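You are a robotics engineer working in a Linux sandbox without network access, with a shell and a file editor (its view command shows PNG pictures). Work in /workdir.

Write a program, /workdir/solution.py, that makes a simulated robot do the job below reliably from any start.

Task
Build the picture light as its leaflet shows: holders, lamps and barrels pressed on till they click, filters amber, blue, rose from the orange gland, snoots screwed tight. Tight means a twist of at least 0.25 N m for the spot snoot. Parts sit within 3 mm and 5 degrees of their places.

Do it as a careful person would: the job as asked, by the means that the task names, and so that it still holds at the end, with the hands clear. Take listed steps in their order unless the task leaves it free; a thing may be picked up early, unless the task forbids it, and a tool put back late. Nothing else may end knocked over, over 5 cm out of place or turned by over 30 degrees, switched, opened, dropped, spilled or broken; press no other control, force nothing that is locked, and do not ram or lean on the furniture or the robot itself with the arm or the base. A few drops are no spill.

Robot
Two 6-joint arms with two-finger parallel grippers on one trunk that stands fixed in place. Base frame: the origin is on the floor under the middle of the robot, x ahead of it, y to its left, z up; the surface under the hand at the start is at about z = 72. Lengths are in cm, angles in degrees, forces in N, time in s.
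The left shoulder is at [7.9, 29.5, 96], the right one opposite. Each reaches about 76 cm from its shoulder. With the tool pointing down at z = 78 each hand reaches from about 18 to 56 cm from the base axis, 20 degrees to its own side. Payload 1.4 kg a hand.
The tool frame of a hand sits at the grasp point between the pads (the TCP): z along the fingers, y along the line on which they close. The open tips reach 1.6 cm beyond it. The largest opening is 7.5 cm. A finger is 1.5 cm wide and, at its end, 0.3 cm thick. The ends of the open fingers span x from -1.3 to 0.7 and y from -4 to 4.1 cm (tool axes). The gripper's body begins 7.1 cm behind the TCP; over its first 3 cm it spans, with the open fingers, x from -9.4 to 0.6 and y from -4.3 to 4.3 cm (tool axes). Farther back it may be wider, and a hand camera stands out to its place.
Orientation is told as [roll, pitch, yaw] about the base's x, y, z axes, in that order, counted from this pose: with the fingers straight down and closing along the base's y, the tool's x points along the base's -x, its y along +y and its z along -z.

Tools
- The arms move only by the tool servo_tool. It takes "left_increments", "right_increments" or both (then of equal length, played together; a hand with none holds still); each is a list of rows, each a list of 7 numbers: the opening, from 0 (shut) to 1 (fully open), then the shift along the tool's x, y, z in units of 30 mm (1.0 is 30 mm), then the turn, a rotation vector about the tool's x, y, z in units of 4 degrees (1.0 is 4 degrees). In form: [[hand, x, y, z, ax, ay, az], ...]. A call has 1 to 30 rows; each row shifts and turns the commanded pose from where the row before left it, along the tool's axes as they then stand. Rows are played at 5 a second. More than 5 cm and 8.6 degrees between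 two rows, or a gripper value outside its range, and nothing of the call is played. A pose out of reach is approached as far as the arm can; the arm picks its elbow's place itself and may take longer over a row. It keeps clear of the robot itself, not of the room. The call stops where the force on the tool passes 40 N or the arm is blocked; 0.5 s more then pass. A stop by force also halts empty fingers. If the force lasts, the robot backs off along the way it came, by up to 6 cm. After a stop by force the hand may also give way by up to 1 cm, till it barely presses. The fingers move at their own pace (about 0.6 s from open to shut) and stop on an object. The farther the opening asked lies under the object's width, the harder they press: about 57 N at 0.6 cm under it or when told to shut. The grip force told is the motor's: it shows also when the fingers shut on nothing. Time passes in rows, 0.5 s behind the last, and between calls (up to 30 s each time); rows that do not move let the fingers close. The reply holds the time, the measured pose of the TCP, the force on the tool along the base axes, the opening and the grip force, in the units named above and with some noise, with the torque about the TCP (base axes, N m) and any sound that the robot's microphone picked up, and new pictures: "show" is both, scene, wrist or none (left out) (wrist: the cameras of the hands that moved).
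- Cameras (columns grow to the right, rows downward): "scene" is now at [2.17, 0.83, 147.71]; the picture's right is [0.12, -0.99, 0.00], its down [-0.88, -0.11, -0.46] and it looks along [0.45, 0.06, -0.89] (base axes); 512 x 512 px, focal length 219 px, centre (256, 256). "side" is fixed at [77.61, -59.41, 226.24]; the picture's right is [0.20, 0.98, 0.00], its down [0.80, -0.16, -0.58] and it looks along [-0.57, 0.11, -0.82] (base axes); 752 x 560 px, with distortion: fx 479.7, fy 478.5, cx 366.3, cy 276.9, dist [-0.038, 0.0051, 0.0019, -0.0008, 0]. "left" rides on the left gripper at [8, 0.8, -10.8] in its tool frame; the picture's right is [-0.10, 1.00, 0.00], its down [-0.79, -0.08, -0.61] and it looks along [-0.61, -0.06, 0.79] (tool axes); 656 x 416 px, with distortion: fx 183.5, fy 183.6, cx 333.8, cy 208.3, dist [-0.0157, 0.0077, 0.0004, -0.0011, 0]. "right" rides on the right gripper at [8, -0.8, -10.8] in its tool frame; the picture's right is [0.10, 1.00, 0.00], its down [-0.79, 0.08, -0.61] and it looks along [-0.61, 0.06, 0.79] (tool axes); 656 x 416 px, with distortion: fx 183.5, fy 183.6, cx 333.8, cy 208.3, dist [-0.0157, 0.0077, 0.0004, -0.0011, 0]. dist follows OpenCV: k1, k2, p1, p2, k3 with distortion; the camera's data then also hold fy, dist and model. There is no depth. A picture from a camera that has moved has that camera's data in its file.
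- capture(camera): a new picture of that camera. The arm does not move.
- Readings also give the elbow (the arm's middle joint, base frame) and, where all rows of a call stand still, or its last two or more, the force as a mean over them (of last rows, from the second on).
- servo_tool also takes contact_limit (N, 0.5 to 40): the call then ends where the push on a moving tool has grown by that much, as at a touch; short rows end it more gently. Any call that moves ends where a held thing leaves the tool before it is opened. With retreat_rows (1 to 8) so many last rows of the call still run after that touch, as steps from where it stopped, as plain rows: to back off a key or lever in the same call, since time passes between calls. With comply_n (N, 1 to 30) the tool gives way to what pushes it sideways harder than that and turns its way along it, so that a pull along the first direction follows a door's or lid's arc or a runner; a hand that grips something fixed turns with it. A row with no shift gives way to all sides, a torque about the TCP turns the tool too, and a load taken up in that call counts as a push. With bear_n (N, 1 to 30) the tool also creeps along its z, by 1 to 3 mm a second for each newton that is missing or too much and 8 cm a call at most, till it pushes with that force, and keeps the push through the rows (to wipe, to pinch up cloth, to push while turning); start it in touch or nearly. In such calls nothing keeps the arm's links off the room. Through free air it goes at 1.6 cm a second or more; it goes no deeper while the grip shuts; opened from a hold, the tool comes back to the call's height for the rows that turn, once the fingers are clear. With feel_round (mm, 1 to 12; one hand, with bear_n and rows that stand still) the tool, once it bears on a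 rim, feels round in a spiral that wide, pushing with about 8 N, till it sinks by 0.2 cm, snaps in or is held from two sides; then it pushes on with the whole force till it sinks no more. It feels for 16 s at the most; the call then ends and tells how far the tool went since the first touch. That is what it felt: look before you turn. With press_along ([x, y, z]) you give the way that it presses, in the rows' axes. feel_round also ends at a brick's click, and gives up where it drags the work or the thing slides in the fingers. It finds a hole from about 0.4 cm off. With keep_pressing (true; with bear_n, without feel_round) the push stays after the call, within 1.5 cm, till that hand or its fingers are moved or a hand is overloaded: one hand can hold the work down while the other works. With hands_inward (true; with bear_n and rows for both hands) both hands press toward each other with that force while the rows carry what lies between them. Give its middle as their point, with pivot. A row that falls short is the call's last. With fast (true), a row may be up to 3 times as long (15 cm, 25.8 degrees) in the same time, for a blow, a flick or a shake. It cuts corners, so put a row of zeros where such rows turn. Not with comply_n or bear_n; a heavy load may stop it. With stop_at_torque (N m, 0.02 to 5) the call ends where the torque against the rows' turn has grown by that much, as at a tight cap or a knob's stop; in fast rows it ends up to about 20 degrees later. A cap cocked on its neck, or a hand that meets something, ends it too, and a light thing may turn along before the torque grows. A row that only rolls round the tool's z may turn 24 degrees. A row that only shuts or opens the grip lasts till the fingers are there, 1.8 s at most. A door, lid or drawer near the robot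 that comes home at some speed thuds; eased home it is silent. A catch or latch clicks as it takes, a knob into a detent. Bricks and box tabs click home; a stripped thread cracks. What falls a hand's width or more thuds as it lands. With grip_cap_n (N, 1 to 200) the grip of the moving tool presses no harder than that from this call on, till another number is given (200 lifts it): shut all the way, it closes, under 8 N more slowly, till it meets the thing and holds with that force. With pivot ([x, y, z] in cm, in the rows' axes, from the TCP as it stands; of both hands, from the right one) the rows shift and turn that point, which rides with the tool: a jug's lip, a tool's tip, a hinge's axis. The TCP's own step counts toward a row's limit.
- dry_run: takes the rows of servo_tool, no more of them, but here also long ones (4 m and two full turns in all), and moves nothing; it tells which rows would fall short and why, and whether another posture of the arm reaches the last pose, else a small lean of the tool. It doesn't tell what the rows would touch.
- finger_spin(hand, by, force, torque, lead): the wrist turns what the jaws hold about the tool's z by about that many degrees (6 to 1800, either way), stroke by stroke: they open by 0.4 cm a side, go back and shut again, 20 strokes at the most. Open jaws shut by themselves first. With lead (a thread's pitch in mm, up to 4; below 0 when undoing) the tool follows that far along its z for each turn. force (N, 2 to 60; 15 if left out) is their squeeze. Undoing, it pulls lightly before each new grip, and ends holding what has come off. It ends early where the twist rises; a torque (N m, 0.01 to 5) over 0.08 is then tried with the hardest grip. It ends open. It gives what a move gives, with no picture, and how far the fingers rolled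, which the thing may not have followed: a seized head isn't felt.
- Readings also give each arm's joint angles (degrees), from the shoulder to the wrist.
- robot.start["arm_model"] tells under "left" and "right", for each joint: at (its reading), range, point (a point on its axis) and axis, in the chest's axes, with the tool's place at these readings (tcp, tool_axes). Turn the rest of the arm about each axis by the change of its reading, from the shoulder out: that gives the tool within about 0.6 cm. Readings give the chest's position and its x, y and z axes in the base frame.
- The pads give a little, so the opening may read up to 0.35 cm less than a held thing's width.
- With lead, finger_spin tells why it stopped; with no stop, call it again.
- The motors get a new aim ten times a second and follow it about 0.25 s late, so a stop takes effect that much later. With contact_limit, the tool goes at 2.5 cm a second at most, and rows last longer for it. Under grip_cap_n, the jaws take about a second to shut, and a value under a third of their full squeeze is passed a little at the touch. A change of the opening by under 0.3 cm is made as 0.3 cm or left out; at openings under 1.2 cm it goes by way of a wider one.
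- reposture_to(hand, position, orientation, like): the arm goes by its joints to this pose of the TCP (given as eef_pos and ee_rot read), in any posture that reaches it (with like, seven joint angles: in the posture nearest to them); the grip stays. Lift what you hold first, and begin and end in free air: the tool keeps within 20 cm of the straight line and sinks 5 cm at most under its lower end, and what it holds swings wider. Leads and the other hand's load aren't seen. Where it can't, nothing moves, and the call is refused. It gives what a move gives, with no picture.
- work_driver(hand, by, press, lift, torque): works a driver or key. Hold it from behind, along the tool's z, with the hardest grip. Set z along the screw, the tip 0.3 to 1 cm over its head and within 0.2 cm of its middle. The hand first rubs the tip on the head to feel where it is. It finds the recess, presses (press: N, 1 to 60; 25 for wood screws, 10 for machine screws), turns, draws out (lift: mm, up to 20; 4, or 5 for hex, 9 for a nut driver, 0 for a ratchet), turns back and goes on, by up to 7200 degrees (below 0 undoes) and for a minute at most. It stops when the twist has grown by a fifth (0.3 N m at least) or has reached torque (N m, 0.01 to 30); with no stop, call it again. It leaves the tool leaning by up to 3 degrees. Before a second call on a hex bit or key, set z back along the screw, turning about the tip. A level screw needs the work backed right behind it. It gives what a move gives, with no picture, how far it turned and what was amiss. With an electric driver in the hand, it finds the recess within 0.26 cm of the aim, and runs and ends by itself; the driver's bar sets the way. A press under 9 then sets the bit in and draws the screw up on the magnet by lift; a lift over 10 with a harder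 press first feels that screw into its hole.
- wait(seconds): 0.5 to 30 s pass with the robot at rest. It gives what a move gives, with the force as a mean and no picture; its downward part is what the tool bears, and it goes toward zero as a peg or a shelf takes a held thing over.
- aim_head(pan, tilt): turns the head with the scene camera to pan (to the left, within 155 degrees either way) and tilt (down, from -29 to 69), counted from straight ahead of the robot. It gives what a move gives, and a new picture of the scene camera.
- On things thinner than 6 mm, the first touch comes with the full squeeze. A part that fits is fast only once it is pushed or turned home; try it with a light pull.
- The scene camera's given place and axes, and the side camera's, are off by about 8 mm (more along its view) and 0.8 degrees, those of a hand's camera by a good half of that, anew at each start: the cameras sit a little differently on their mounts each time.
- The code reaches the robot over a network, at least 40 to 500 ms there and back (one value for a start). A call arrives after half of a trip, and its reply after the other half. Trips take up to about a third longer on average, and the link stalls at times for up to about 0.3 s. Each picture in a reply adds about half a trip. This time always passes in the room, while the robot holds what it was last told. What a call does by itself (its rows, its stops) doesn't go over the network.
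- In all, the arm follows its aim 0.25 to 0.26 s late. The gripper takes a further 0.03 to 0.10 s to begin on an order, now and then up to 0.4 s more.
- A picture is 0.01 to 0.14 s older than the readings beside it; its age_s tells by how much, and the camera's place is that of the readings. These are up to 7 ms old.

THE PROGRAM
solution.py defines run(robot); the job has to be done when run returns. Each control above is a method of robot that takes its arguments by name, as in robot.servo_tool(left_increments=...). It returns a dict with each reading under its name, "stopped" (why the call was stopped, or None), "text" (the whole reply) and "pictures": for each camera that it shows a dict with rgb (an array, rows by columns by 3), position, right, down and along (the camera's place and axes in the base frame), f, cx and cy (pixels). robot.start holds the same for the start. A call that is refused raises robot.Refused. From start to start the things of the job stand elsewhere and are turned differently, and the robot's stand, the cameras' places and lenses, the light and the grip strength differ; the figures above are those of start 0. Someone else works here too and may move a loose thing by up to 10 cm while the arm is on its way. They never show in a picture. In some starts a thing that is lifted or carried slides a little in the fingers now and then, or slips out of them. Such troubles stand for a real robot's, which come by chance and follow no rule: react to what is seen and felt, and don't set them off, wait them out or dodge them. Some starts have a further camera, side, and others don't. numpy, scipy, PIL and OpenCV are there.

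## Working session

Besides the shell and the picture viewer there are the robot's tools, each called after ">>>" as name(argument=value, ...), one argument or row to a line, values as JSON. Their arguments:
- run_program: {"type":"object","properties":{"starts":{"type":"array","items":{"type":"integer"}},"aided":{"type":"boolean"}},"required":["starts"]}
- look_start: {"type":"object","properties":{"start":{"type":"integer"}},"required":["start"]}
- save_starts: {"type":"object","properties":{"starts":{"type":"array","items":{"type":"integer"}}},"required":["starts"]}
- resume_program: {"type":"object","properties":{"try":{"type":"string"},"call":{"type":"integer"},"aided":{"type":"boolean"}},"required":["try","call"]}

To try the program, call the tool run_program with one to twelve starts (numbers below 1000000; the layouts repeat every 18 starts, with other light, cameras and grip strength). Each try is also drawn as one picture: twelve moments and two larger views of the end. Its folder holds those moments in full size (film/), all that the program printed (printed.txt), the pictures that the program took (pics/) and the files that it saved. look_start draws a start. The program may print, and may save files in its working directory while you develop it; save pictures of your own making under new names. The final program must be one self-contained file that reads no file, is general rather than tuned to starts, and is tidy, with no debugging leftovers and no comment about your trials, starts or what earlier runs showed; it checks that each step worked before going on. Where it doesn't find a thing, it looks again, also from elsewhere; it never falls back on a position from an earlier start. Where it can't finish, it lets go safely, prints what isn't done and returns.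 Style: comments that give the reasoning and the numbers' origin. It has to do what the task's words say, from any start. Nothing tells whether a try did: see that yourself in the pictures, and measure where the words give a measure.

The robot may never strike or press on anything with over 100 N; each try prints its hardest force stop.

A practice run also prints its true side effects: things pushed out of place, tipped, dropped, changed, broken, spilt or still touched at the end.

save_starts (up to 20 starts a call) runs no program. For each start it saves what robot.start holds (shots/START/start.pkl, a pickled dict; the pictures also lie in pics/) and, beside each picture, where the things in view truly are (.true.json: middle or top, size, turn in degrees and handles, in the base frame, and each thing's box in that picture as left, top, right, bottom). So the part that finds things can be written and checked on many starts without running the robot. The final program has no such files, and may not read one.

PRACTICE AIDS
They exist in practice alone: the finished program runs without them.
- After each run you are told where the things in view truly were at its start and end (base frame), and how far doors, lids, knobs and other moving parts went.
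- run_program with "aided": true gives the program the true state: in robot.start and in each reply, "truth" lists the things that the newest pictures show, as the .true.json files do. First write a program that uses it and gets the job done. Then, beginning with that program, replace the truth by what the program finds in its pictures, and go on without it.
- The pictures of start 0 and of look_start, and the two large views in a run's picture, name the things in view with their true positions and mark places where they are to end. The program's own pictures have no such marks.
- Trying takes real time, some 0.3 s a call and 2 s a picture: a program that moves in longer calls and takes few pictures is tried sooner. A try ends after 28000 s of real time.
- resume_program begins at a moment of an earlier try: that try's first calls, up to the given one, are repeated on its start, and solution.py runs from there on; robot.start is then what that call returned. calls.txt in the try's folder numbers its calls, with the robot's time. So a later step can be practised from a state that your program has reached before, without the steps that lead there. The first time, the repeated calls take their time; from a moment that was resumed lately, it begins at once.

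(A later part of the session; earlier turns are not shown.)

```bash
cd /workdir; cat dev/src/60_plan.py dev/src/55_bench.py; cat dev/t68.py
```

```text
# ---------------------------------------------------------------------------
# Planning: which hand takes a part how, and whether it must be put down on the way
# ---------------------------------------------------------------------------

# A way to hold a part: the fingers close across the z axis of `frame`, from one of the
# azimuths round it. The frame's origin lies `depth` down the pads, which read `width`.
Hold = namedtuple("Hold", "frame depth width azimuths", defaults=[np.arange(0, 360, 10)])
# hold: the one with which the part is mounted
# socket, seat: the part that takes it, and its own underside's height in that part's frame
# entry: how far above its seat its end meets the socket's rim
# tilt:  degrees that its top leans away from the arm as it enters. With one edge low it
#        finds the rim from twice as far off; a peg and a ring need opposite edges low.
# leans: the hand's least and greatest lean at the seat, from the part's axis. Between them
#        the camera sees the socket past the part.
Kind = namedtuple("Kind", "hold socket seat entry tilt leans")
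FILTER = Kind(Hold(pose(1.3 * Z), 1.15, 4.6), "barrel", 4.35, 0.6, 0, (0, 35))
KINDS = {"holder": Kind(Hold(pose(4.5 * Z), 0.6, 4.9), "bar", 1.45, 1.15, -4, (0, 50)),
         "lamp": Kind(Hold(pose(3.25 * Z), 0.4, 3.38), "holder", 5.05, 0.5, -3, (-20, 45)),
         "barrel": Kind(Hold(pose(3.6 * Z), 0.4, 4.88), "holder", 5.0, 0.95, 5, (10, 50)),
         "amber": FILTER, "blue": FILTER, "rose": FILTER,
         "snoot": Kind(Hold(pose(1.4 * Z), 0.6, 5.58), "barrel", 4.2, 0.75, 6.5, (10, 45))}
# To draw a holder out of a corner: across its foot either way, or from end to end.
# To get a lamp off its face: with the fingertips, further down its reflector.
SPARE_HOLDS = {"holder": [Hold(pose(1.85 * Z), 0.8, 5.1, (90, 270)), Hold(pose(1.85 * Z), 0.8, 2.4, (0, 180)),
                          Hold(pose(2.975 * Z, turn(0, 90)), 0.4, 5.85, (0, 180))],
               "lamp": [Hold(pose(2.7 * Z), 1.35, 3.25)]}
KEYED = ("holder", "lamp")  # their plugs are oblong, and go in either way round
CLICKING = ("holder", "lamp", "barrel")
FILTERS = ("amber", "blue", "rose")  # in their order from the gland
# The ways in which a part rests: tilt of its axis, turn about that axis, and the risk
# (as a cost) that it falls over or rolls when it is put down so.
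RESTS = {"holder": [(0, 0, 3), (68, 90, 0), (92, 0, 0.5), (180, 0, np.inf)],
         "lamp": [(0, 0, np.inf), (68, 90, 1), (180, 0, np.inf)],
         "barrel": [(0, 0, 0), (90, 0, 3), (180, 0, 1)], "snoot": [(0, 0, 0), (90, 0, 4), (180, 0, 1)],
         **{colour: [(0, 0, 0), (90, 0, 6), (180, 0, 1)] for colour in FILTERS}}
TOPPLING = {"lamp": [(112, 90, 6)]}  # set down so, a lamp falls onto its side
HARDEST = 37  # N: the hardest steady push, since the robot stops at 40
APPROACH = 6.0  # cm that the hand comes straight down
# The cost of one more grasp, and of standing a lamp on a holder for it, against that of a cramped grasp.
PUTTING_DOWN, STANDING_BY = 2.5, 10
# A round part that lies tipped turns by some degrees as the fingers close, which a picture hardly shows.
UNSURE_GRIP = 8


def resting(kind, tilt, roll):
    """The part's pose when it rests on the plane z = 0 with its middle over the origin."""
    part = Thing(kind, pose(rotation=turn(1, tilt) @ turn(2, roll)))
    return shifted(part.frame, -np.r_[part.middle[:2], apply(part.frame, part.corners)[:, 2].min()])


def perched(part):
    """Whether a loose part lies up on the light rather than on the floor."""
    return part.middle[2] > BOARD_TOP + 5


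def grip_at(hold, lean, azimuth):
    """The part's pose in the tool frame (or a stack of them) when it is held so."""
    axes = turn(2, azimuth) @ turn(1, -lean) @ FINGERS_DOWN
    return inverse(hold.frame @ pose(-axes @ [-0.3, 0, hold.depth], axes))  # the pads' middle is at x = -0.3


def grips_of(kind, hold):
    azimuth, lean = (grid.ravel() for grid in np.meshgrid(hold.azimuths, np.arange(-175, 180, 10)))
    grips = grip_at(hold, lean, azimuth)
    # No wider piece of the part, such as a holder's foot, may come between the fingers.
    hand = Thing("hand", pose(), hand_solids(hold.width + 0.3))
    points = outline(SHAPES[kind], 1.2) if kind == "holder" else Thing(kind, pose()).corners
    return grips[clearance(apply(grips, points), [hand]) > 0]


def lean_of(grips):
    """The hand's lean from the part's axis, positive where it lowers the camera."""
    return np.degrees(np.arctan2(-grips[..., 0, 2], -grips[..., 2, 2]))


def cramp(bench, arm, tools, opening, but, push=0.0):
    """How risky it is to work at these tool poses, coming from above (inf: impossible)."""
    costs = np.full(len(tools), np.inf)
    live = np.flatnonzero(tools[:, 2, 2] < -0.45)  # leaning further, the hand's body meets the board
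    poses = np.stack([shifted(tools[live], up * Z) for up in (0, 1.5, APPROACH + 1)], 1)
    joints = backward(arm.base, poses)
    # To push, the soft joints are aimed some centimetres lower, and that aim must be allowed too.
    aims = np.concatenate([joints, joints[:, :1] + arm.lead(joints[:, :1], poses[:, :1, :3, 3], -(push + 2) * Z)], 1)
    reach, trunk = (joint_room(aims) + [0, 0, 0, 3]).min(1), trunk_room(arm, aims).min(1)
    kept = (reach > 0) & (trunk > 0.5)
    live, poses, joints, reach, trunk = (values[kept] for values in (live, poses, joints, reach, trunk))
    if not len(live):
        return costs
    floors = [bench.table, bench.board]
    others = [*bench.scene(*but, *floors), *bench.around]
    fingers = apply(poses, finger_points(opening))
    # The fingers come to within 2 mm of where they are sent; the body's model is rougher.
    room = np.minimum(clearance(fingers, others).min(1),
                      clearance(apply(poses, BODY_POINTS), floors + others).min(1) - 0.3)
    floor = clearance(fingers[:, 0], floors)
    tilt = angle_between(poses[:, 0, :3, 2], -Z)
    cost = (4 * np.exp(-room / 0.5) + 0.7 * np.exp(-floor / 0.3) + 2 * np.exp(-reach / 5) + 4 * np.exp(-trunk)
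            + (tilt / 60)**2 + (joints[:, 0, 4] / 60)**2 + (joints[:, 0, 5] / 200)**2)
    cost += 50 * np.maximum(-floor, 0)  # as a last resort, the floor may hold the fingertips up a little
    for step in (inverse(failed) @ poses[:, 0] for failed in arm.failed):
        cost += 4 * np.exp(-np.sum(step[:, :3, 3]**2, 1) / 9 - (3 - np.trace(step[:, :3, :3], axis1=1, axis2=2)) / 0.2)
    costs[live] = np.where((room > 0.15) & (floor > -0.25), cost, np.inf)
    return costs


def pick_opening(hold):
    return min(hold.width + 2.2, FULL_OPENING)


def seat_of(bench, kind, slot):
    """Where the part belongs: upright in its socket as that now stands."""
    socket = bench.bar.frame @ pose([(slot - 1) * PITCH, 0, 0]) if kind == "holder" else \
        bench.stations[slot][KINDS[kind].socket].frame
    place = socket[:3, 3] + socket[:3, 2] * KINDS[kind].seat
    return pose(place, turn(2, heading(socket[:3, 0])))


def tilted(arm, kind, frame):
    """The frame with the tilt that this kind of part has as it enters."""
    across = unit(np.cross(Z, frame[:3, 3] - arm.base[:3, 3]))
    return nudged(frame, np.r_[0, 0, 0, KINDS[kind].tilt * across])


def seat_costs(bench, arm, part, slot, grips, keyed=True):
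    """For each grip, the cost of mounting the part with it, and the part's turn that gives it."""
    kind, lean = part.kind, lean_of(grips)
    least, most = KINDS[kind].leans
    excess = np.abs(lean - np.clip(lean, least, most))
    usable = np.flatnonzero(excess < 9)
    keyed = keyed and kind in KEYED
    turns = np.arange(0, 360, 180 if keyed else 10)
    seats = seat_of(bench, kind, slot) @ pose(rotation=turn(2, turns))
    entries = np.array([tilted(arm, kind, shifted(seat, [0, 0, KINDS[kind].entry])) for seat in seats])
    own, costs = [part, *bench.stations[slot].values()], np.full((len(grips), len(turns)), np.inf)
    # A round part's grips differ only in their lean, so one of each is worked out.
    _, first, same = np.unique((np.arange(len(grips)) if keyed else lean)[usable].round(1),
                               return_index=True, return_inverse=True)
    if len(usable):
        tools = [(frames @ inverse(grips[usable[first]])[:, None]).reshape(-1, 4, 4) for frames in (seats, entries)]
        worst = np.maximum(*(cramp(bench, arm, poses, KINDS[kind].hold.width + 1.4, own, push)
                             for poses, push in zip(tools, (HARDEST * (kind in CLICKING), 8))))
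        costs[usable] = worst.reshape(len(first), -1)[same]
    # The lower the camera, the less it tells of how far off the socket is.
    costs += ((np.maximum(lean - 25, 0) / 14)**2 + (excess / 4)**2)[:, None]
    return costs.min(1), turns[costs.argmin(1)]


def free_spots(bench, but, count=10):
    """Places on the bare board with the most room round them, some way apart."""
    local = np.stack(np.meshgrid(np.arange(-36, 29, 1.5), np.arange(-11, 11.1, 1.5), [0.5]), -1).reshape(-1, 3)
    spots = apply(bench.board.frame, local)
    racks = Thing("racks", bench.board.frame, bench.board.solids[1:])
    room = clearance(spots[:, None], [racks, *bench.scene(*but, bench.table, bench.board)], enough=7)
    room -= 0.01 * np.hypot(spots[:, 0] - 36, spots[:, 1] / 2)  # rather where both hands work at ease
    along, behind, _ = apply(inverse(bench.bar.frame), spots).T
    room[(np.abs(along) < 21) & (behind > 0)] = 0  # the light will grow in front of these
    chosen = []
    while len(chosen) < count and (room.max() > 3.4 or not chosen):
        chosen.append(spots[room.argmax()] - 0.5 * Z)
        room[np.linalg.norm(spots - chosen[-1], axis=1) < 5] = 0
    return chosen


def handling(bench, part, frames, grips, hold, slant=0.4):
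    """The cost of taking or leaving the part at these poses: by pose, arm and grip."""
    tools = frames[:, None] @ inverse(grips)
    # Unless the fingers close about level, the upper one comes down on the part.
    slants = np.abs(tools[..., 2, 1])
    level = slants < slant
    costs = np.full((len(frames), 2, len(grips)), np.inf)
    for k, arm in enumerate(bench.arms):
        costs[:, k][level] = cramp(bench, arm, tools[level], pick_opening(hold), [part]) + (slants[level] / 0.25)**2
    return costs


class Plan:
    """The cost still to come of holding a part with each arm and grip, on its way to a slot.

    With no slot, the part is only to get to an open place.
    """

    def __init__(self, bench, part, slot):
        self.bench, self.part, self.slot, self.hold = bench, part, slot, KINDS[part.kind].hold
        self.grips = grips_of(part.kind, self.hold)
        self.costs = np.full((2, len(self.grips)), np.inf) if slot is None else \
            np.array([seat_costs(bench, arm, part, slot, self.grips)[0] for arm in bench.arms])
        leans = lean_of(self.grips).round()
        self.alike = leans == np.unique(leans)[:, None]
        if part.kind == "lamp" and not perched(part):
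            # On the floor, the turn of its plug is not known; an unlucky one means standing it on a holder.
            self.pool(self.costs, lambda costs: np.minimum(costs, costs.min(1, keepdims=True) + STANDING_BY).mean(1))
        self.stops, self.onward, self.by_stop = np.zeros((0, 4, 4)), np.zeros(0), np.inf
        self.doubt = UNSURE_GRIP * (part.kind not in KEYED and 0.7 < abs(part.frame[2, 2]) < 0.985)
        # What is round rests at any turn about its axis, and so does a lamp on its side.
        self.spins = pose(rotation=turn(2, np.arange(0, 360, 180 if part.kind == "holder" else 10)))

    def pool(self, costs, summary):
        """Give the grips that differ only by a turn of the part one cost."""
        for same in self.alike:
            costs[:, same] = summary(costs[:, same])[:, None]

    def allow_stops(self):
        """Add the ways by which the part is put down and taken anew, up to three times."""
        kind, spots, frames, risks = self.part.kind, free_spots(self.bench, [self.part]), [], []
        for tilt, roll, risk in RESTS[kind] + TOPPLING.get(kind, []):
            headings = [0] if kind not in KEYED and tilt in (0, 180) else np.arange(0, 360 if tilt else 180, 22.5)
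            rests = pose(rotation=turn(2, np.array(headings))) @ resting(kind, tilt, roll)
            if risk < np.inf:
                frames += [shifted(rests, spot) for spot in spots]
                risks += [risk] * (len(rests) * len(spots))
        self.stops = np.concatenate(frames)
        for made in self.bench.stops_made:  # these have not led on, and going round in circles must end
            risks = risks + 1.5 * (np.linalg.norm((self.stops - made)[:, :3, 2:] * [8, 1], axis=(1, 2)) < 3)
        moves = np.concatenate([handling(self.bench, self.part, some, self.grips, self.hold, 0.05) for some in frames])
        for _ in range(3):
            later = moves + (0 if self.slot is None else self.costs)
            self.onward = later.min((1, 2)) + risks + PUTTING_DOWN
            self.by_stop = (moves + self.onward[:, None, None]).min(0)
            if kind != "holder":
                self.pool(self.by_stop, lambda costs: costs.min(1))
            self.costs = np.minimum(self.costs, self.by_stop)

    def leaving(self, grip, hold, drop=0.0):
        """The cost of leaving the part with this grip: by stop, arm and turn of the part."""
        return handling(self.bench, self.part, shifted(self.stops, drop * Z), grip @ self.spins, hold)

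    def first_grasp(self, awkward=False):
        """The whole cost, and the arm, hold and grip with which to take the part where it lies."""
        kind, options = self.part.kind, []
        awkward |= kind == "holder" or self.part.frame[2, 2] < -0.9
        spares = SPARE_HOLDS.get(kind, []) if len(self.stops) and awkward else []
        for hold in [self.hold, *spares]:
            grips = self.grips if hold is self.hold else grips_of(kind, hold)
            picks = handling(self.bench, self.part, self.part.frame[None], grips, hold)[0]
            costs = picks + (np.minimum(self.costs + self.doubt, self.by_stop) if hold is self.hold else np.inf)
            if spares:
                # These grips have not been weighed for the stops yet. A lamp's differ only in their lean.
                groups = np.arange(len(grips)) if kind == "holder" else lean_of(grips).round()
                usable = np.argsort(picks.min(0))[:np.isfinite(picks.min(0)).sum()]
                for group in list(dict.fromkeys(groups[usable]))[:30]:
                    same = groups == group
                    onward = self.leaving(grips[same][0], hold) + self.onward[:, None, None]
                    costs[:, same] = np.minimum(costs[:, same], picks[:, same] + onward.min((0, 2))[:, None] + 1)
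            side, k = np.unravel_index(costs.argmin(), costs.shape)
            options.append((costs.min(), self.bench.arms[side], hold, grips[k]))
        best = min(options, key=lambda option: option[0])
        return best if awkward or best[0] < 25 else self.first_grasp(True)

    def best_stop(self, arm):
        """The cost and the pose of the best place for the arm to put the part down, as it now holds it."""
        if not len(self.stops):
            self.allow_stops()
        options = []
        for drop in (0, 0.6):  # where the fingertips would meet the board first, the part falls the last millimetres
            totals = self.leaving(self.part.grip, self.part.hold, drop)[:, self.bench.arms.index(arm)]
            totals += np.minimum(self.onward, 99)[:, None] + 6 * drop
            stop, k = np.unravel_index(totals.argmin(), totals.shape)
            options.append((totals.min(), shifted(self.stops[stop], drop * Z) @ inverse(self.spins[k])))
        return min(options, key=lambda option: option[0])


def any_stop(bench, arm):
    """A pose in which the held part just touches the bare board, whether it will stay so or topple."""
    part, tools = arm.held, []
    points = np.concatenate([apply(part.grip, part.corners), finger_points(FULL_OPENING) + 0.2 * Z])
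    for spot in free_spots(bench, []):
        for lean, yaw in product((0, 20, 40), range(-120, 121, 30)):
            tool = leaning(arm, spot, lean, yaw)
            tools.append(shifted(tool, (spot[2] - apply(tool, points)[:, 2].min() + 0.05) * Z))
    return tools[cramp(bench, arm, np.array(tools), pick_opening(part.hold), []).argmin()] @ part.grip

# ---------------------------------------------------------------------------
# What is known of the bench, and moving among the things on it
# ---------------------------------------------------------------------------

class Bench:
    """The arms, the bar with what is built on it, and the loose parts."""

    def __init__(self, robot):
        self.arms = left, right = Arm(robot, "left"), Arm(robot, "right")
        left.other, right.other = right, left
        self.calibration = Calibration(self.arms)
        self.bar, self.board = self.calibration.bar, self.calibration.board
        self.table = Thing("table", pose(), [block(90, 200, 64, TABLE_TOP, TABLE, at=(50, 0))])
        self.stations = [{}, {}, {}]  # for each slot of the bar, its parts by kind
        self.loose = []
        self.neighbours = []  # other people's things, between which a part may have fallen
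        self.around = []  # what else must not be touched
        self.bar_lost = False
        self.last_place = None  # where a part that goes missing was last known to be
        self.stops_made = []  # the poses in which parts were put down since the last one went on

    @property
    def built(self):
        return [part for station in self.stations for part in station.values()]

    @property
    def missing(self):
        """The kinds of the parts whose places are not known, one entry for each part."""
        known = [part.kind for part in (*self.built, *self.loose, *(arm.held for arm in self.arms if arm.held))]
        return [kind for kind in KINDS for _ in range((1 if kind in FILTERS else 3) - known.count(kind))]

    def lose(self, part):
        self.loose.remove(part)
        self.last_place = part.middle

    def scene(self, *but):
        """All that the cameras are expected to see, but for the things named."""
        things = [self.table, self.board, self.bar, *self.built, *self.loose, *self.neighbours, TRUNK]
        return [thing for thing in things if not any(thing is other for other in but)]

    def obstacles(self, arm):
        return [*self.scene(), *self.around, *limbs(arm.other)]

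    def move(self, arm, joints, rest=3):
        """Take the arm, with what it holds, round everything to these joints."""
        carried = np.zeros((0, 3)) if arm.held is None else apply(arm.held.grip, arm.held.corners[::3])
        arm.follow(route(arm, joints, self.obstacles(arm), carried), 4.0 if arm.held is None else 3.0, rest)

    def travel(self, arm, joints):
        self.clear_away(arm.other)
        self.move(arm, joints)

    def clear_away(self, arm):
        """Park the arm at its own side, high enough for the other one to pass."""
        parked = np.array([25.0 * arm.outward, -22, 106, 75, 0, 0])
        if np.abs(arm.joints - parked).max() > 6:
            arm.adopt(arm.errors)
            self.move(arm, parked, rest=0)

    def look_at(self, arm, target, distance, lean, yaw):
        """A picture of the target from about the wished side, or None if there is no way to take one."""
        if not arm.other.held:
            self.clear_away(arm.other)
        arm.adopt(arm.errors)
        choices = viewpoints(arm, np.array(target, float), distance, lean, yaw)[:200]
        roomy = (arm_room(arm, choices, FULL_OPENING, self.obstacles(arm)) >= 2.5) & (trunk_room(arm, choices) > 1)
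        eyes = (forward(arm.base, choices) @ arm.mount)[:, :3, 3]
        roomy &= cast(np.array(target, float), unit(eyes - target), [TRUNK])[0] > np.linalg.norm(eyes - target, axis=1)
        for joints in choices[roomy][:4]:
            try:
                self.move(arm, joints)
                return arm.view()
            except Trouble:
                continue
        return None
exec(open('/workdir/dev/t64.py').read().rsplit("if __name__",1)[0])
L=list(cases());B=undump('/workdir/runs/049_start151/off2.ck');L=[(151,B,B.loose[-1])]+L
SLIM=[Solid([(x,y,z) for x in (-21.6,21.6) for y,z in ((-0.2,-1.2),(16.3,26.2),(30,26.2),(30,-1.2))],UNKNOWN)]
def feas(B,p,play=2.2,step=10,slim=False,depth=0,skew=(0,),slant=.4):
    keep=B.around;best=np.inf
    if slim: B.around=[Thing('leaflet',t.frame,SLIM) if t.kind=='leaflet' else t for t in keep]
    for h in [KINDS[p.kind].hold,*SPARE_HOLDS.get(p.kind,[])]:
        h=h._replace(depth=max(h.depth,depth))
        az,le=(g.ravel() for g in np.meshgrid(h.azimuths,np.arange(-175,180,step)));T=p.frame@inverse(grip_at(h,le,az))
        T=T[(np.abs(T[:,2,1])<slant)&(T[:,2,2]<-.45)];c=(p.frame@h.frame)[:3,3]
        T=np.concatenate([pose(c,turn(2,s))@pose(-c)@T for s in skew])
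        if not len(T): continue
        op=min(h.width+play,7.5);own=np.min([clearance(apply(shifted(T,u*Z),hand_points(op)),[p],enough=1) for u in (0,1,2.5)],0);T=T[own>.1]
        for a in B.arms:
            if len(T): best=min(best,cramp(B,a,T,op,[p]).min())
    B.around=keep;return best
for n,B,p in L[int(sys.argv[1])::2]:
    r=[feas(B,p,**k) for k in (dict(slim=True,step=5),dict(play=1.2,depth=1.2),dict(skew=(-20,20)),dict(slim=True,play=1.2,depth=1.2),dict(slim=True,play=1.2,depth=1.2,step=5),dict(slim=True,play=1.4,depth=1.2,skew=(-20,0,20)))]
    print(n,p.kind,p.middle.round(0),np.round(r,1),flush=True)
```

```bash
cd /workdir; cat dev/src/70_handling.py dev/src/48_travel.py
```

```text
# ---------------------------------------------------------------------------
# Taking a part and putting it down
# ---------------------------------------------------------------------------

LYING = (0.6, 0.6, 0.05, 0.3, 0.3, 8)  # how far a resting part may be off where it was seen


def stand_up(bench):
    """Set all that is built upright on the bar."""
    for slot, station in enumerate(bench.stations):
        for kind, part in station.items():
            part.frame = seat_of(bench, kind, slot)


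def true_spin(view, part, others):
    """How a holder is turned about its own axis. Its round head matches at any turn, so a fit may miss that."""
    spins = [pose(rotation=turn(2, spin)) for spin in np.arange(0, 180, 7.5 if part.kind == "holder" else 180)]
    scores = [edge_match([view], part.at(part.frame @ spin), others, lattice(0.2, 0.1)).max() for spin in spins]
    return spins[np.argmax(scores) if max(scores) > scores[0] + 0.08 else 0]


def see_held(bench, view, fresh=False):
    """Measure how the held part sits in the fingers. Tells whether it shows there.

    One picture hardly tells the distance. So a part fresh from the board is taken to be at
    the height that it had there, and later it is taken to slide only downwards.
    """
    held = view.arm.held
    held.grip = held.grip @ true_spin(view, held.at(view.tool @ held.grip), bench.scene())
    axes, fits = turn(2, heading(view.tool[:3, 1]) - 90), []
    for sunk, swung in [(0, 0), (0, 0), (0.5, 0), (1, 0), *((sunk, swung) for sunk in (0, 0.6) for swung in (-24, -12, 12, 24))]:
        # The grasp tells the part's tilt better than a picture does, so at first it is kept.
        spread = ((0.3, 0.3, 0.03) if fresh else (0.02, 0.1, 0.3)) + ((2, 2, 3) if fits else (0.2, 0.4, 1 + 2 * fresh))
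        held.frame = shifted(view.tool @ pose(rotation=turn(1, swung)) @ held.grip, -sunk * Z)
        pivot = pose((held.frame @ held.hold.frame)[:3, 3], axes)
        share = fit_things([view], [held], bench.scene(), spread, (5, 4, 3, 2, 1.5), pivot)
        # Before a cluttered ground a wrong pose may fit fairly, so a slide or a swing must show clearly.
        bonus = (0.15, 0.08, -0.15 * (share < 0.8))[min(len(fits), 2)]
        fits.append((share + bonus, inverse(view.tool) @ held.frame))
        if len(fits) > 1 and max(fit[0] for fit in fits) > 0.7:
            break
    note("held", held.kind, np.round([fit[0] for fit in fits], 2), "lean", lean_of(max(fits, key=lambda fit: fit[0])[1]).round(1), "moved", max(fits, key=lambda fit: fit[0])[1][:3, 3] - held.grip[:3, 3])
    share, grip = max(fits, key=lambda fit: fit[0])
    held.grip = grip if share > 0.35 else held.grip
    held.frame = view.tool @ held.grip
    return share > 0.35


def find_bar(bench, views, reach):
    """Fit the bar anew within this reach, with all that is built on it. Returns how well it shows."""
    bar, others = bench.bar, bench.scene(bench.bar, *bench.built)
    guesses = [bar.at(bar.frame @ pose(rotation=turn(2, yaw))) for yaw in np.arange(-3 * reach, 3.1 * reach, 1.5)]
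    score, guess = best_guesses(views, guesses, others, lattice(reach, 0.1 + 0.015 * reach))[0]
    bar.frame = guess.frame
    stand_up(bench)
    fit_things(views, [bar], bench.scene(), (0.3, 0.3, 0.001, 0.001, 0.001, 1), (4, 3, 2, 1.5))
    stand_up(bench)
    return score


def fit_to_bar(bench, view):
    """Correct the view by the bar, which stands loose and may have slid. Returns the share of it that fits."""
    held = [view.arm.held] if view.arm.held else []
    share = fit_camera(view, [bench.bar], bench.scene() + held)[0]
    if share < 0.8:
        before, camera = bench.bar.frame, view.camera
        view.place()
        find_bar(bench, [view], 1.5)
        anew = fit_camera(view, [bench.bar], bench.scene() + held)[0]
        note("bar slid?", round(share, 2), round(anew, 2), bench.bar.frame[:2, 3] - before[:2, 3], to_vector(bench.bar.frame[:3, :3] @ before[:3, :3].T))
        if anew > max(share + 0.1, 0.5):
            return anew
        bench.bar.frame = before
        stand_up(bench)
        view.place(camera)
    return share


def look_round(bench, arm, fresh=False):
    """A picture from where the arm is, by which its model and its hold are set right."""
    view = arm.view()
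    if arm.held:
        see_held(bench, view, fresh)
    shares = fit_camera(view, [bench.bar, bench.board], [*bench.scene(), *filter(None, [arm.held])])
    note("round", shares)
    bench.bar_lost |= shares[0] < 0.25
    arm.trust(view)
    return view


def plug_turn(view, lamp):
    """How clearly the lamp's plug shows (0.2 to 0.7 if it does), and how far it is turned.

    The plug is a light oblong on a darker ground, at its place within the reflector's rim. The
    reflector's highlight has far more contrast, so only the directions of the edges count.
    """
    slopes = view.slopes.mean(-1)
    directions = slopes / np.hypot(np.linalg.norm(slopes, axis=-1, keepdims=True), 0.03)
    middle = view.pixels(lamp.frame[:3, 3])
    shifts = lattice(16, 0.5)[:, None, :2]  # pixels: out here, the hands may be 1.4 cm off each other

    def match(solid, spin, polarity):
        """A score for each size and shift of the solid's outline."""
        thing = Thing("lamp", lamp.frame @ pose(rotation=turn(2, spin)), [solid])
        points, normals, _ = Edges.expected(view, thing, [], 1.5)
        pixels = view.pixels(apply(thing.frame, points))
        inwards = normals * np.sign(np.sum(normals * (pixels.mean(0) - pixels), 1))[:, None]
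        found = np.array([cv2.remap(directions, np.float32(middle + size * (pixels - middle) + shifts), None, cv2.INTER_LINEAR)
                          for size in (0.92, 0.98, 1.04)])
        along = np.sum(found * inwards[:, ::-1] * [1, -1], -1)
        return np.mean(polarity(np.sum(found * inwards, -1)) - np.abs(along), -1)

    rim = match(lamp.solids[2], 0, np.abs)
    scores = np.array([np.max(match(lamp.solids[0], spin, np.positive) + 0.5 * rim) for spin in range(0, 180, 3)])
    # The best turn must stand out from those more than 25 degrees off it.
    best, apart = scores.argmax(), wrapped(np.arange(60) - scores.argmax(), 60)
    near = np.maximum(scores - scores[best] + 0.06, 0) * (np.abs(apart) < 5)
    return scores[best] - scores[np.abs(apart) > 8].max(), 3 * (best + np.average(apart, weights=near))


def see_plug(bench, arm):
    """Hold the lamp out to the other camera, to learn how its plug is turned.

    The reflector hides the plug from above, and on the board it stands in its own shade.
    """
    lamp = arm.held
    # The plug points across to the other arm, where that can look at it within 20 degrees of its axis.
    across = turn(2, -80 * arm.outward) @ turn(1, -80) @ turn(2, np.arange(0, 360, 10))
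    heights = np.array([91, 96, 101])
    choices = backward(arm.base, pose([38, 0, 0] + heights[:, None, None] * Z, across) @ inverse(lamp.grip))
    bench.clear_away(arm.other)
    roomy = (arm_room(arm, choices, arm.state.width, bench.obstacles(arm)) > 2.5) & (trunk_room(arm, choices) > 1)
    way = np.abs(choices - arm.joints).max(-1)
    merits = np.minimum(joint_room(choices), 12) - 0.5 * heights[:, None] - 0.03 * way - 99 * ~roomy
    bench.move(arm, choices[np.unravel_index(merits.argmax(), merits.shape)])
    lamp.frame = arm.tool @ lamp.grip
    for lean, yaw in ((70, 90), (60, 110), (60, 80)):
        view = bench.look_at(arm.other, lamp.frame[:3, 3], 16, lean, yaw * arm.outward)
        lead, spin = plug_turn(view, lamp) if view else (0, 0)
        note("plug", round(lead, 2), round(spin, 1), lamp.frame[:3, 3], view and angle_between(lamp.frame[:3, 3] - view.eye, lamp.frame[:3, 2]).round())
        if lead > 0.15:
            lamp.grip = lamp.grip @ pose(rotation=turn(2, spin))
            return
    raise Trouble("the lamp's plug does not show clearly")


def go_above(bench, arm, tool, height, push=2):
    """Travel to a height over the tool pose, and make sure that the robot would go on down."""
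    arm.task = tool
    above = backward(arm.base, shifted(tool, height * Z))
    ready = with_elbow(arm.base, above, backward(arm.base, tool)[2])  # the elbow may then rest on the way down
    bench.travel(arm, ready if abs(np.sum((ready - above)[1:4])) < 4 and joint_room(ready) > 0 else above)
    if not arm.allows(arm.line_to(tool), push):
        raise Trouble("the robot will not take its hand there")


def reach_for(arm, tool):
    """Bring the open hand down to the tool pose, again if it stops off it."""
    for _ in range(4):
        path = arm.line_to(shifted(tool, max(arm.tool[2, 3] - tool[2, 3] - 1.5, 2) * Z), tool)
        miss, last_step = arm.come_down(path, contact_limit=20), path[-1] - path[-2]
        note("reach", miss, "step", last_step, "lag", arm.state.lag, "lean", to_vector(arm.tool[:3, :3] @ tool[:3, :3].T))
        lags = np.clip(np.sign(last_step) * arm.state.lag, 0.6 * FRICTION, 1.3 * FRICTION)
        arm.friction += 0.5 * (np.abs(last_step) > 0.8) * (lags - arm.friction)
        if -0.33 < miss[2] < 0.13 and np.hypot(*miss[:2]) < 0.3:  # a little high, the tips miss a filter
            return
    if np.linalg.norm(miss) > 0.6:
        raise Trouble("the hand is held up on its way")


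def least_likeness(part):
    """How well one picture must show a part at its known place. A lamp mirrors, and shows fainter."""
    return 0.33 if part.kind == "lamp" else 0.42


def recognise(bench, views, part, least_score):
    """Fit the part anew where it lies, give or take a centimetre. Tells whether it shows there."""
    others, seen = [Thing("desk", bench.board.frame), *bench.scene(part)], as_seen(part.kind, part.frame)
    shifts = lattice(1, 0.08)
    scores = edge_match(views, seen, others, shifts) - 0.05 * np.linalg.norm(shifts, axis=1)
    seen.frame = shifted(seen.frame, shifts[scores.argmax()])
    round_and_upright = part.kind != "holder" and abs(part.frame[2, 2]) > 0.99
    fit_things(views, [seen], others, (*LYING[:5], 0.01 if round_and_upright else LYING[5]), (5, 4, 3, 2, 1.5))
    score = edge_match(views, seen, others, lattice(0.1 * (len(views) > 1), 0.1), apart=True)[0]
    note("seen", len(views), score.round(2), seen.frame[:3, 3] - part.frame[:3, 3], to_vector(seen.frame[:3, :3] @ part.frame[:3, :3].T))
    if score > least_score:
        part.frame = grounded(bench, part.at(seen.frame))
    return score > least_score


def look_again(bench, part, least_score):
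    """Where the part did not show from above, something may have been in the way. If not, it counts as missing."""
    views = views_of(bench, part.middle, 19)
    if not views or not recognise(bench, views, part, least_score):
        bench.lose(part)
        raise Trouble(f"the {part.kind} is not where it was")


def take(bench, arm, part, hold, grip, least_score):
    """Go to the part, see that it is still there, grasp it and lift it."""
    part.hold, part.tries, arm.opening = hold, 0, pick_opening(hold)
    go_above(bench, arm, part.frame @ inverse(grip), APPROACH)
    if not recognise(bench, [look_round(bench, arm)], part, least_score):
        look_again(bench, part, least_score)
        go_above(bench, arm, part.frame @ inverse(grip), APPROACH)
        look_round(bench, arm)
    reach_for(arm, part.frame @ inverse(grip))
    bench.lose(part)  # till it is safe in the fingers
    arm.grip(0)
    note("width", arm.state.width)
    if abs(arm.state.width - part.hold.width) > 0.45:
        raise Trouble(f"the fingers did not close on the {part.kind} as planned")
    # The fingers draw the part to their middle and square it to their faces.
    grip = inverse(arm.tool) @ part.frame
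    centre = grip @ part.hold.frame
    squared = nudged(centre, np.r_[0, -centre[1, 3], 0, np.degrees(np.cross(centre[:3, 2], unit(centre[:3, 2] * [1, 0, 1])))])
    part.grip, arm.held = squared @ inverse(centre) @ grip, part
    arm.follow(arm.line_to(shifted(arm.tool, [0, 0, 4])), 1.5)
    arm.task = bench.last_place = None
    look_round(bench, arm, fresh=True)


def let_go(arm):
    """Open the fingers a little and lift them off."""
    width, arm.held = arm.state.width, None
    arm.grip(width + 1.4)
    arm.follow(arm.line_to(shifted(arm.tool, APPROACH * Z)), 1.5)
    arm.task = None


def put_down(bench, arm, frame):
    part = arm.held
    go_above(bench, arm, frame @ inverse(part.grip), 4)
    look_round(bench, arm)
    tool = frame @ inverse(part.grip)
    with suppress(Trouble):  # a touch may end the way down
        arm.come_down(arm.line_to(shifted(tool, Z), shifted(tool, -0.25 * Z)), contact_limit=20)
    miss = (arm.tool - tool)[:3, 3]
    note("put down", miss)
    if miss[2] > 0.6 + 0.4 * part.tries:  # failed tries may have swung the part in the fingers
        raise Trouble(f"something lies under the {part.kind}")
    part.frame = shifted(frame, miss * [1, 1, 0])
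    part.frame = laid_flat(bench, part)
    bench.loose.append(part)
    bench.stops_made.append(frame)
    let_go(arm)
    if not recognise(bench, [look_round(bench, arm)], part, least_likeness(part)):
        look_again(bench, part, least_likeness(part))


# ---------------------------------------------------------------------------
# Travelling clear of the room and of the robot itself
# ---------------------------------------------------------------------------

def surroundings(board):
    """What stands round the board, as generous blocks in the board's frame."""
    return [Thing("bench", board.frame, [block(40, 120, -8, 32, UNKNOWN, at=(-69, 0))]),
            Thing("twine", board.frame, [block(16, 14, -1.2, 16, UNKNOWN, at=(58, 31))])]


# The two leaflets lean back behind the board: their places in its frame, give or take 4 cm, and
# a solid that takes in one of them with all that is behind it and 8 mm to spare.
LEAFLETS = [pose([x, 22, 0]) for x in (-21.75, 22.75)]
LEAFLET_ROOM = [Solid([(x, y, z) for x in (-23.5, 23.5)
                       for y, z in ((-0.9, -1.2), (15.6, 26.2), (30, 26.2), (30, -1.2))], UNKNOWN)]


def unseen_leaflet(board, place):
    """The room to keep out of while a leaflet has not been seen: as if it stood as near as it can."""
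    return Thing("leaflet", board.frame @ shifted(place, -4 * Y), LEAFLET_ROOM)


# The robot aims a hand no nearer to its beam and its arms' feet than these boxes let these balls
# come (centre in the tool frame, radius). They fit what dry_run answers to within 0.7 cm.
TRUNK = Thing("trunk", pose(), [block(32, 86, 79.3, 85.5, HAND),
                                *(block(21.6, 8, 80, 100.5, HAND, at=(0, y)) for y in (-29.5, 29.5))])
HAND_BALLS = np.array([[8.8, 0, -12, 1.8], [-4.4, 0, -17.3, 3.5], *(
    [x, side * y, z, radius] for side in (-1, 1) for x, y, z, radius in (
        (-0.1, 3.6, 0.8, 1.5), (-1.2, 4, -5, 3.1), (-7.6, 4.2, -6.2, 2.9), (9.8, 2.3, -12.8, 0.1)))])


def trunk_room(arm, joints):
    frames = joint_frames(arm.given_base, joints - arm.errors[:6])
    centres = np.concatenate([apply(frames[6], HAND_BALLS[:, :3]), apply(frames[3], X[None])], -2)
    beyond = np.array([np.maximum(box.corners.min(0) - centres, centres - box.corners.max(0)) for box in TRUNK.solids])
    return (np.linalg.norm(np.maximum(beyond, 0), axis=-1) - np.r_[HAND_BALLS[:, 3], 5.8]).min((0, -1))


def limbs(arm):
    frames = joint_frames(arm.base, arm.joints)
    held = [arm.held.at(frames[6] @ arm.held.grip)] if arm.held else []
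    return [Thing("hand", frames[6], hand_solids(arm.state.width)), *held,
            *(Thing("arm", frames[k], solids) for k, solids in LIMBS.items())]


def arm_room(arm, joints, width, things, carried=np.zeros((0, 3)), enough=3.0):
    """The room that the arm has at these joints, with carried points given in the tool frame."""
    frames = joint_frames(arm.base, joints)
    points = apply(frames[6], np.concatenate([hand_points(width), carried]))
    balls = np.concatenate([apply(frames[k], centres) for k, centres in LIMB_BALLS.items()], -2)
    radii = np.r_[np.zeros(points.shape[-2]), np.full(balls.shape[-2], 4.5)]
    return clearance(np.concatenate([points, balls], -2), things, radii, enough)


def route(arm, goal, things, carried=np.zeros((0, 3))):
    """Corners of a short way to the goal joints that keeps clear of the things."""
    start, width = arm.joints, max(arm.state.width, arm.opening)
    ends = arm_room(arm, np.array([start, goal]), width, things, carried)

    def margin(corners):
        """How fast the room grows along the way from either end, till it is 2.5 cm."""
        steps = np.concatenate([np.linspace(first, last, int(np.abs(last - first).max() / 2.5) + 2)
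                                for first, last in zip(corners, corners[1:])])
        if trunk_room(arm, steps).min() < min(trunk_room(arm, steps[[0, -1]]).min() - 0.3, 1):
            return -np.inf
        places, rooms = forward(arm.base, steps)[:, :3, 3], arm_room(arm, steps, width, things, carried)
        gone = np.linalg.norm(places[:, None] - places[[0, -1]], axis=-1) + 1e-3
        growth = np.max((rooms[:, None] - ends + 0.2) / gone, 1)
        return growth[rooms < 2.5].min(initial=np.inf)

    def tucked(joints, share):
        return joints + share * (np.array([joints[0], 0, 100, 55, 0, joints[5]]) - joints)

    def detours(joints):
        """Ways out from one end: none, tucked in, raised by the shoulder, or straight up."""
        ups = list(backward(arm.base, shifted(forward(arm.base, joints), np.outer([5, 10, 15], Z))))
        ways = [[], *([tucked(joints, share)] for share in (0.3, 0.6, 1)),
                *([joints + degrees * np.array([0, -1, 0.3, 0.5, 0, 0])] for degrees in (8, 16, 28)),
                ups[:1], ups[:2], ups, [ups[0], tucked(ups[0], 0.6)], [*ups[:2], tucked(ups[1], 0.6)]]
        return [way for way in ways if all(joint_room(corner) >= min(joint_room(joints), 0) for corner in way)]

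    ways = [[start, *first, *last[::-1], goal] for first in detours(start) for last in detours(goal)]
    ways.sort(key=lambda way: np.abs(np.diff(way, axis=0) * [1, 1, 1, 0.6, 0.6, 0.5]).max(1).sum())
    # The shortest way that gets clear briskly; failing that, the one that gets clear best.
    tight, refusals = [], 0
    for way in ways:
        growth = margin(way)
        if growth >= 0.3 and refusals < 12:
            if arm.allows(way[1:]):
                return way[1:]
            refusals += 1
        elif 0 < growth < 0.3:
            tight.append((growth, way))
    for _, way in sorted(tight, key=lambda pair: -pair[0])[:4]:
        if arm.allows(way[1:]):
            return way[1:]
    raise Trouble("no clear way leads there")


def viewpoints(arm, target, distance, lean, yaw):
    """Joints that show the target in the clear part of the picture, nearest to the wish first."""
    leans, yaws, extra = (grid.ravel() for grid in np.meshgrid(
        np.arange(-20, 81, 10), np.arange(-130, 131, 10), [0, 4, 9]))
    axes = turn(2, yaws) @ turn(1, -leans) @ FINGERS_DOWN
    # 16 degrees off the fingers' direction, the target shows 45 rows above their tips.
    sight = arm.given_mount[:3, 3] + np.outer(distance + extra, turn(1, -16) @ Z)
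    joints = backward(arm.base, pose(target - (axes @ sight[..., None])[..., 0], axes))
    cost = np.abs(leans - lean) + 0.5 * np.abs(yaws - yaw) + 4 * extra
    order = np.argsort(cost, kind="stable")
    return joints[order[joint_room(joints[order]) > 3]]
```

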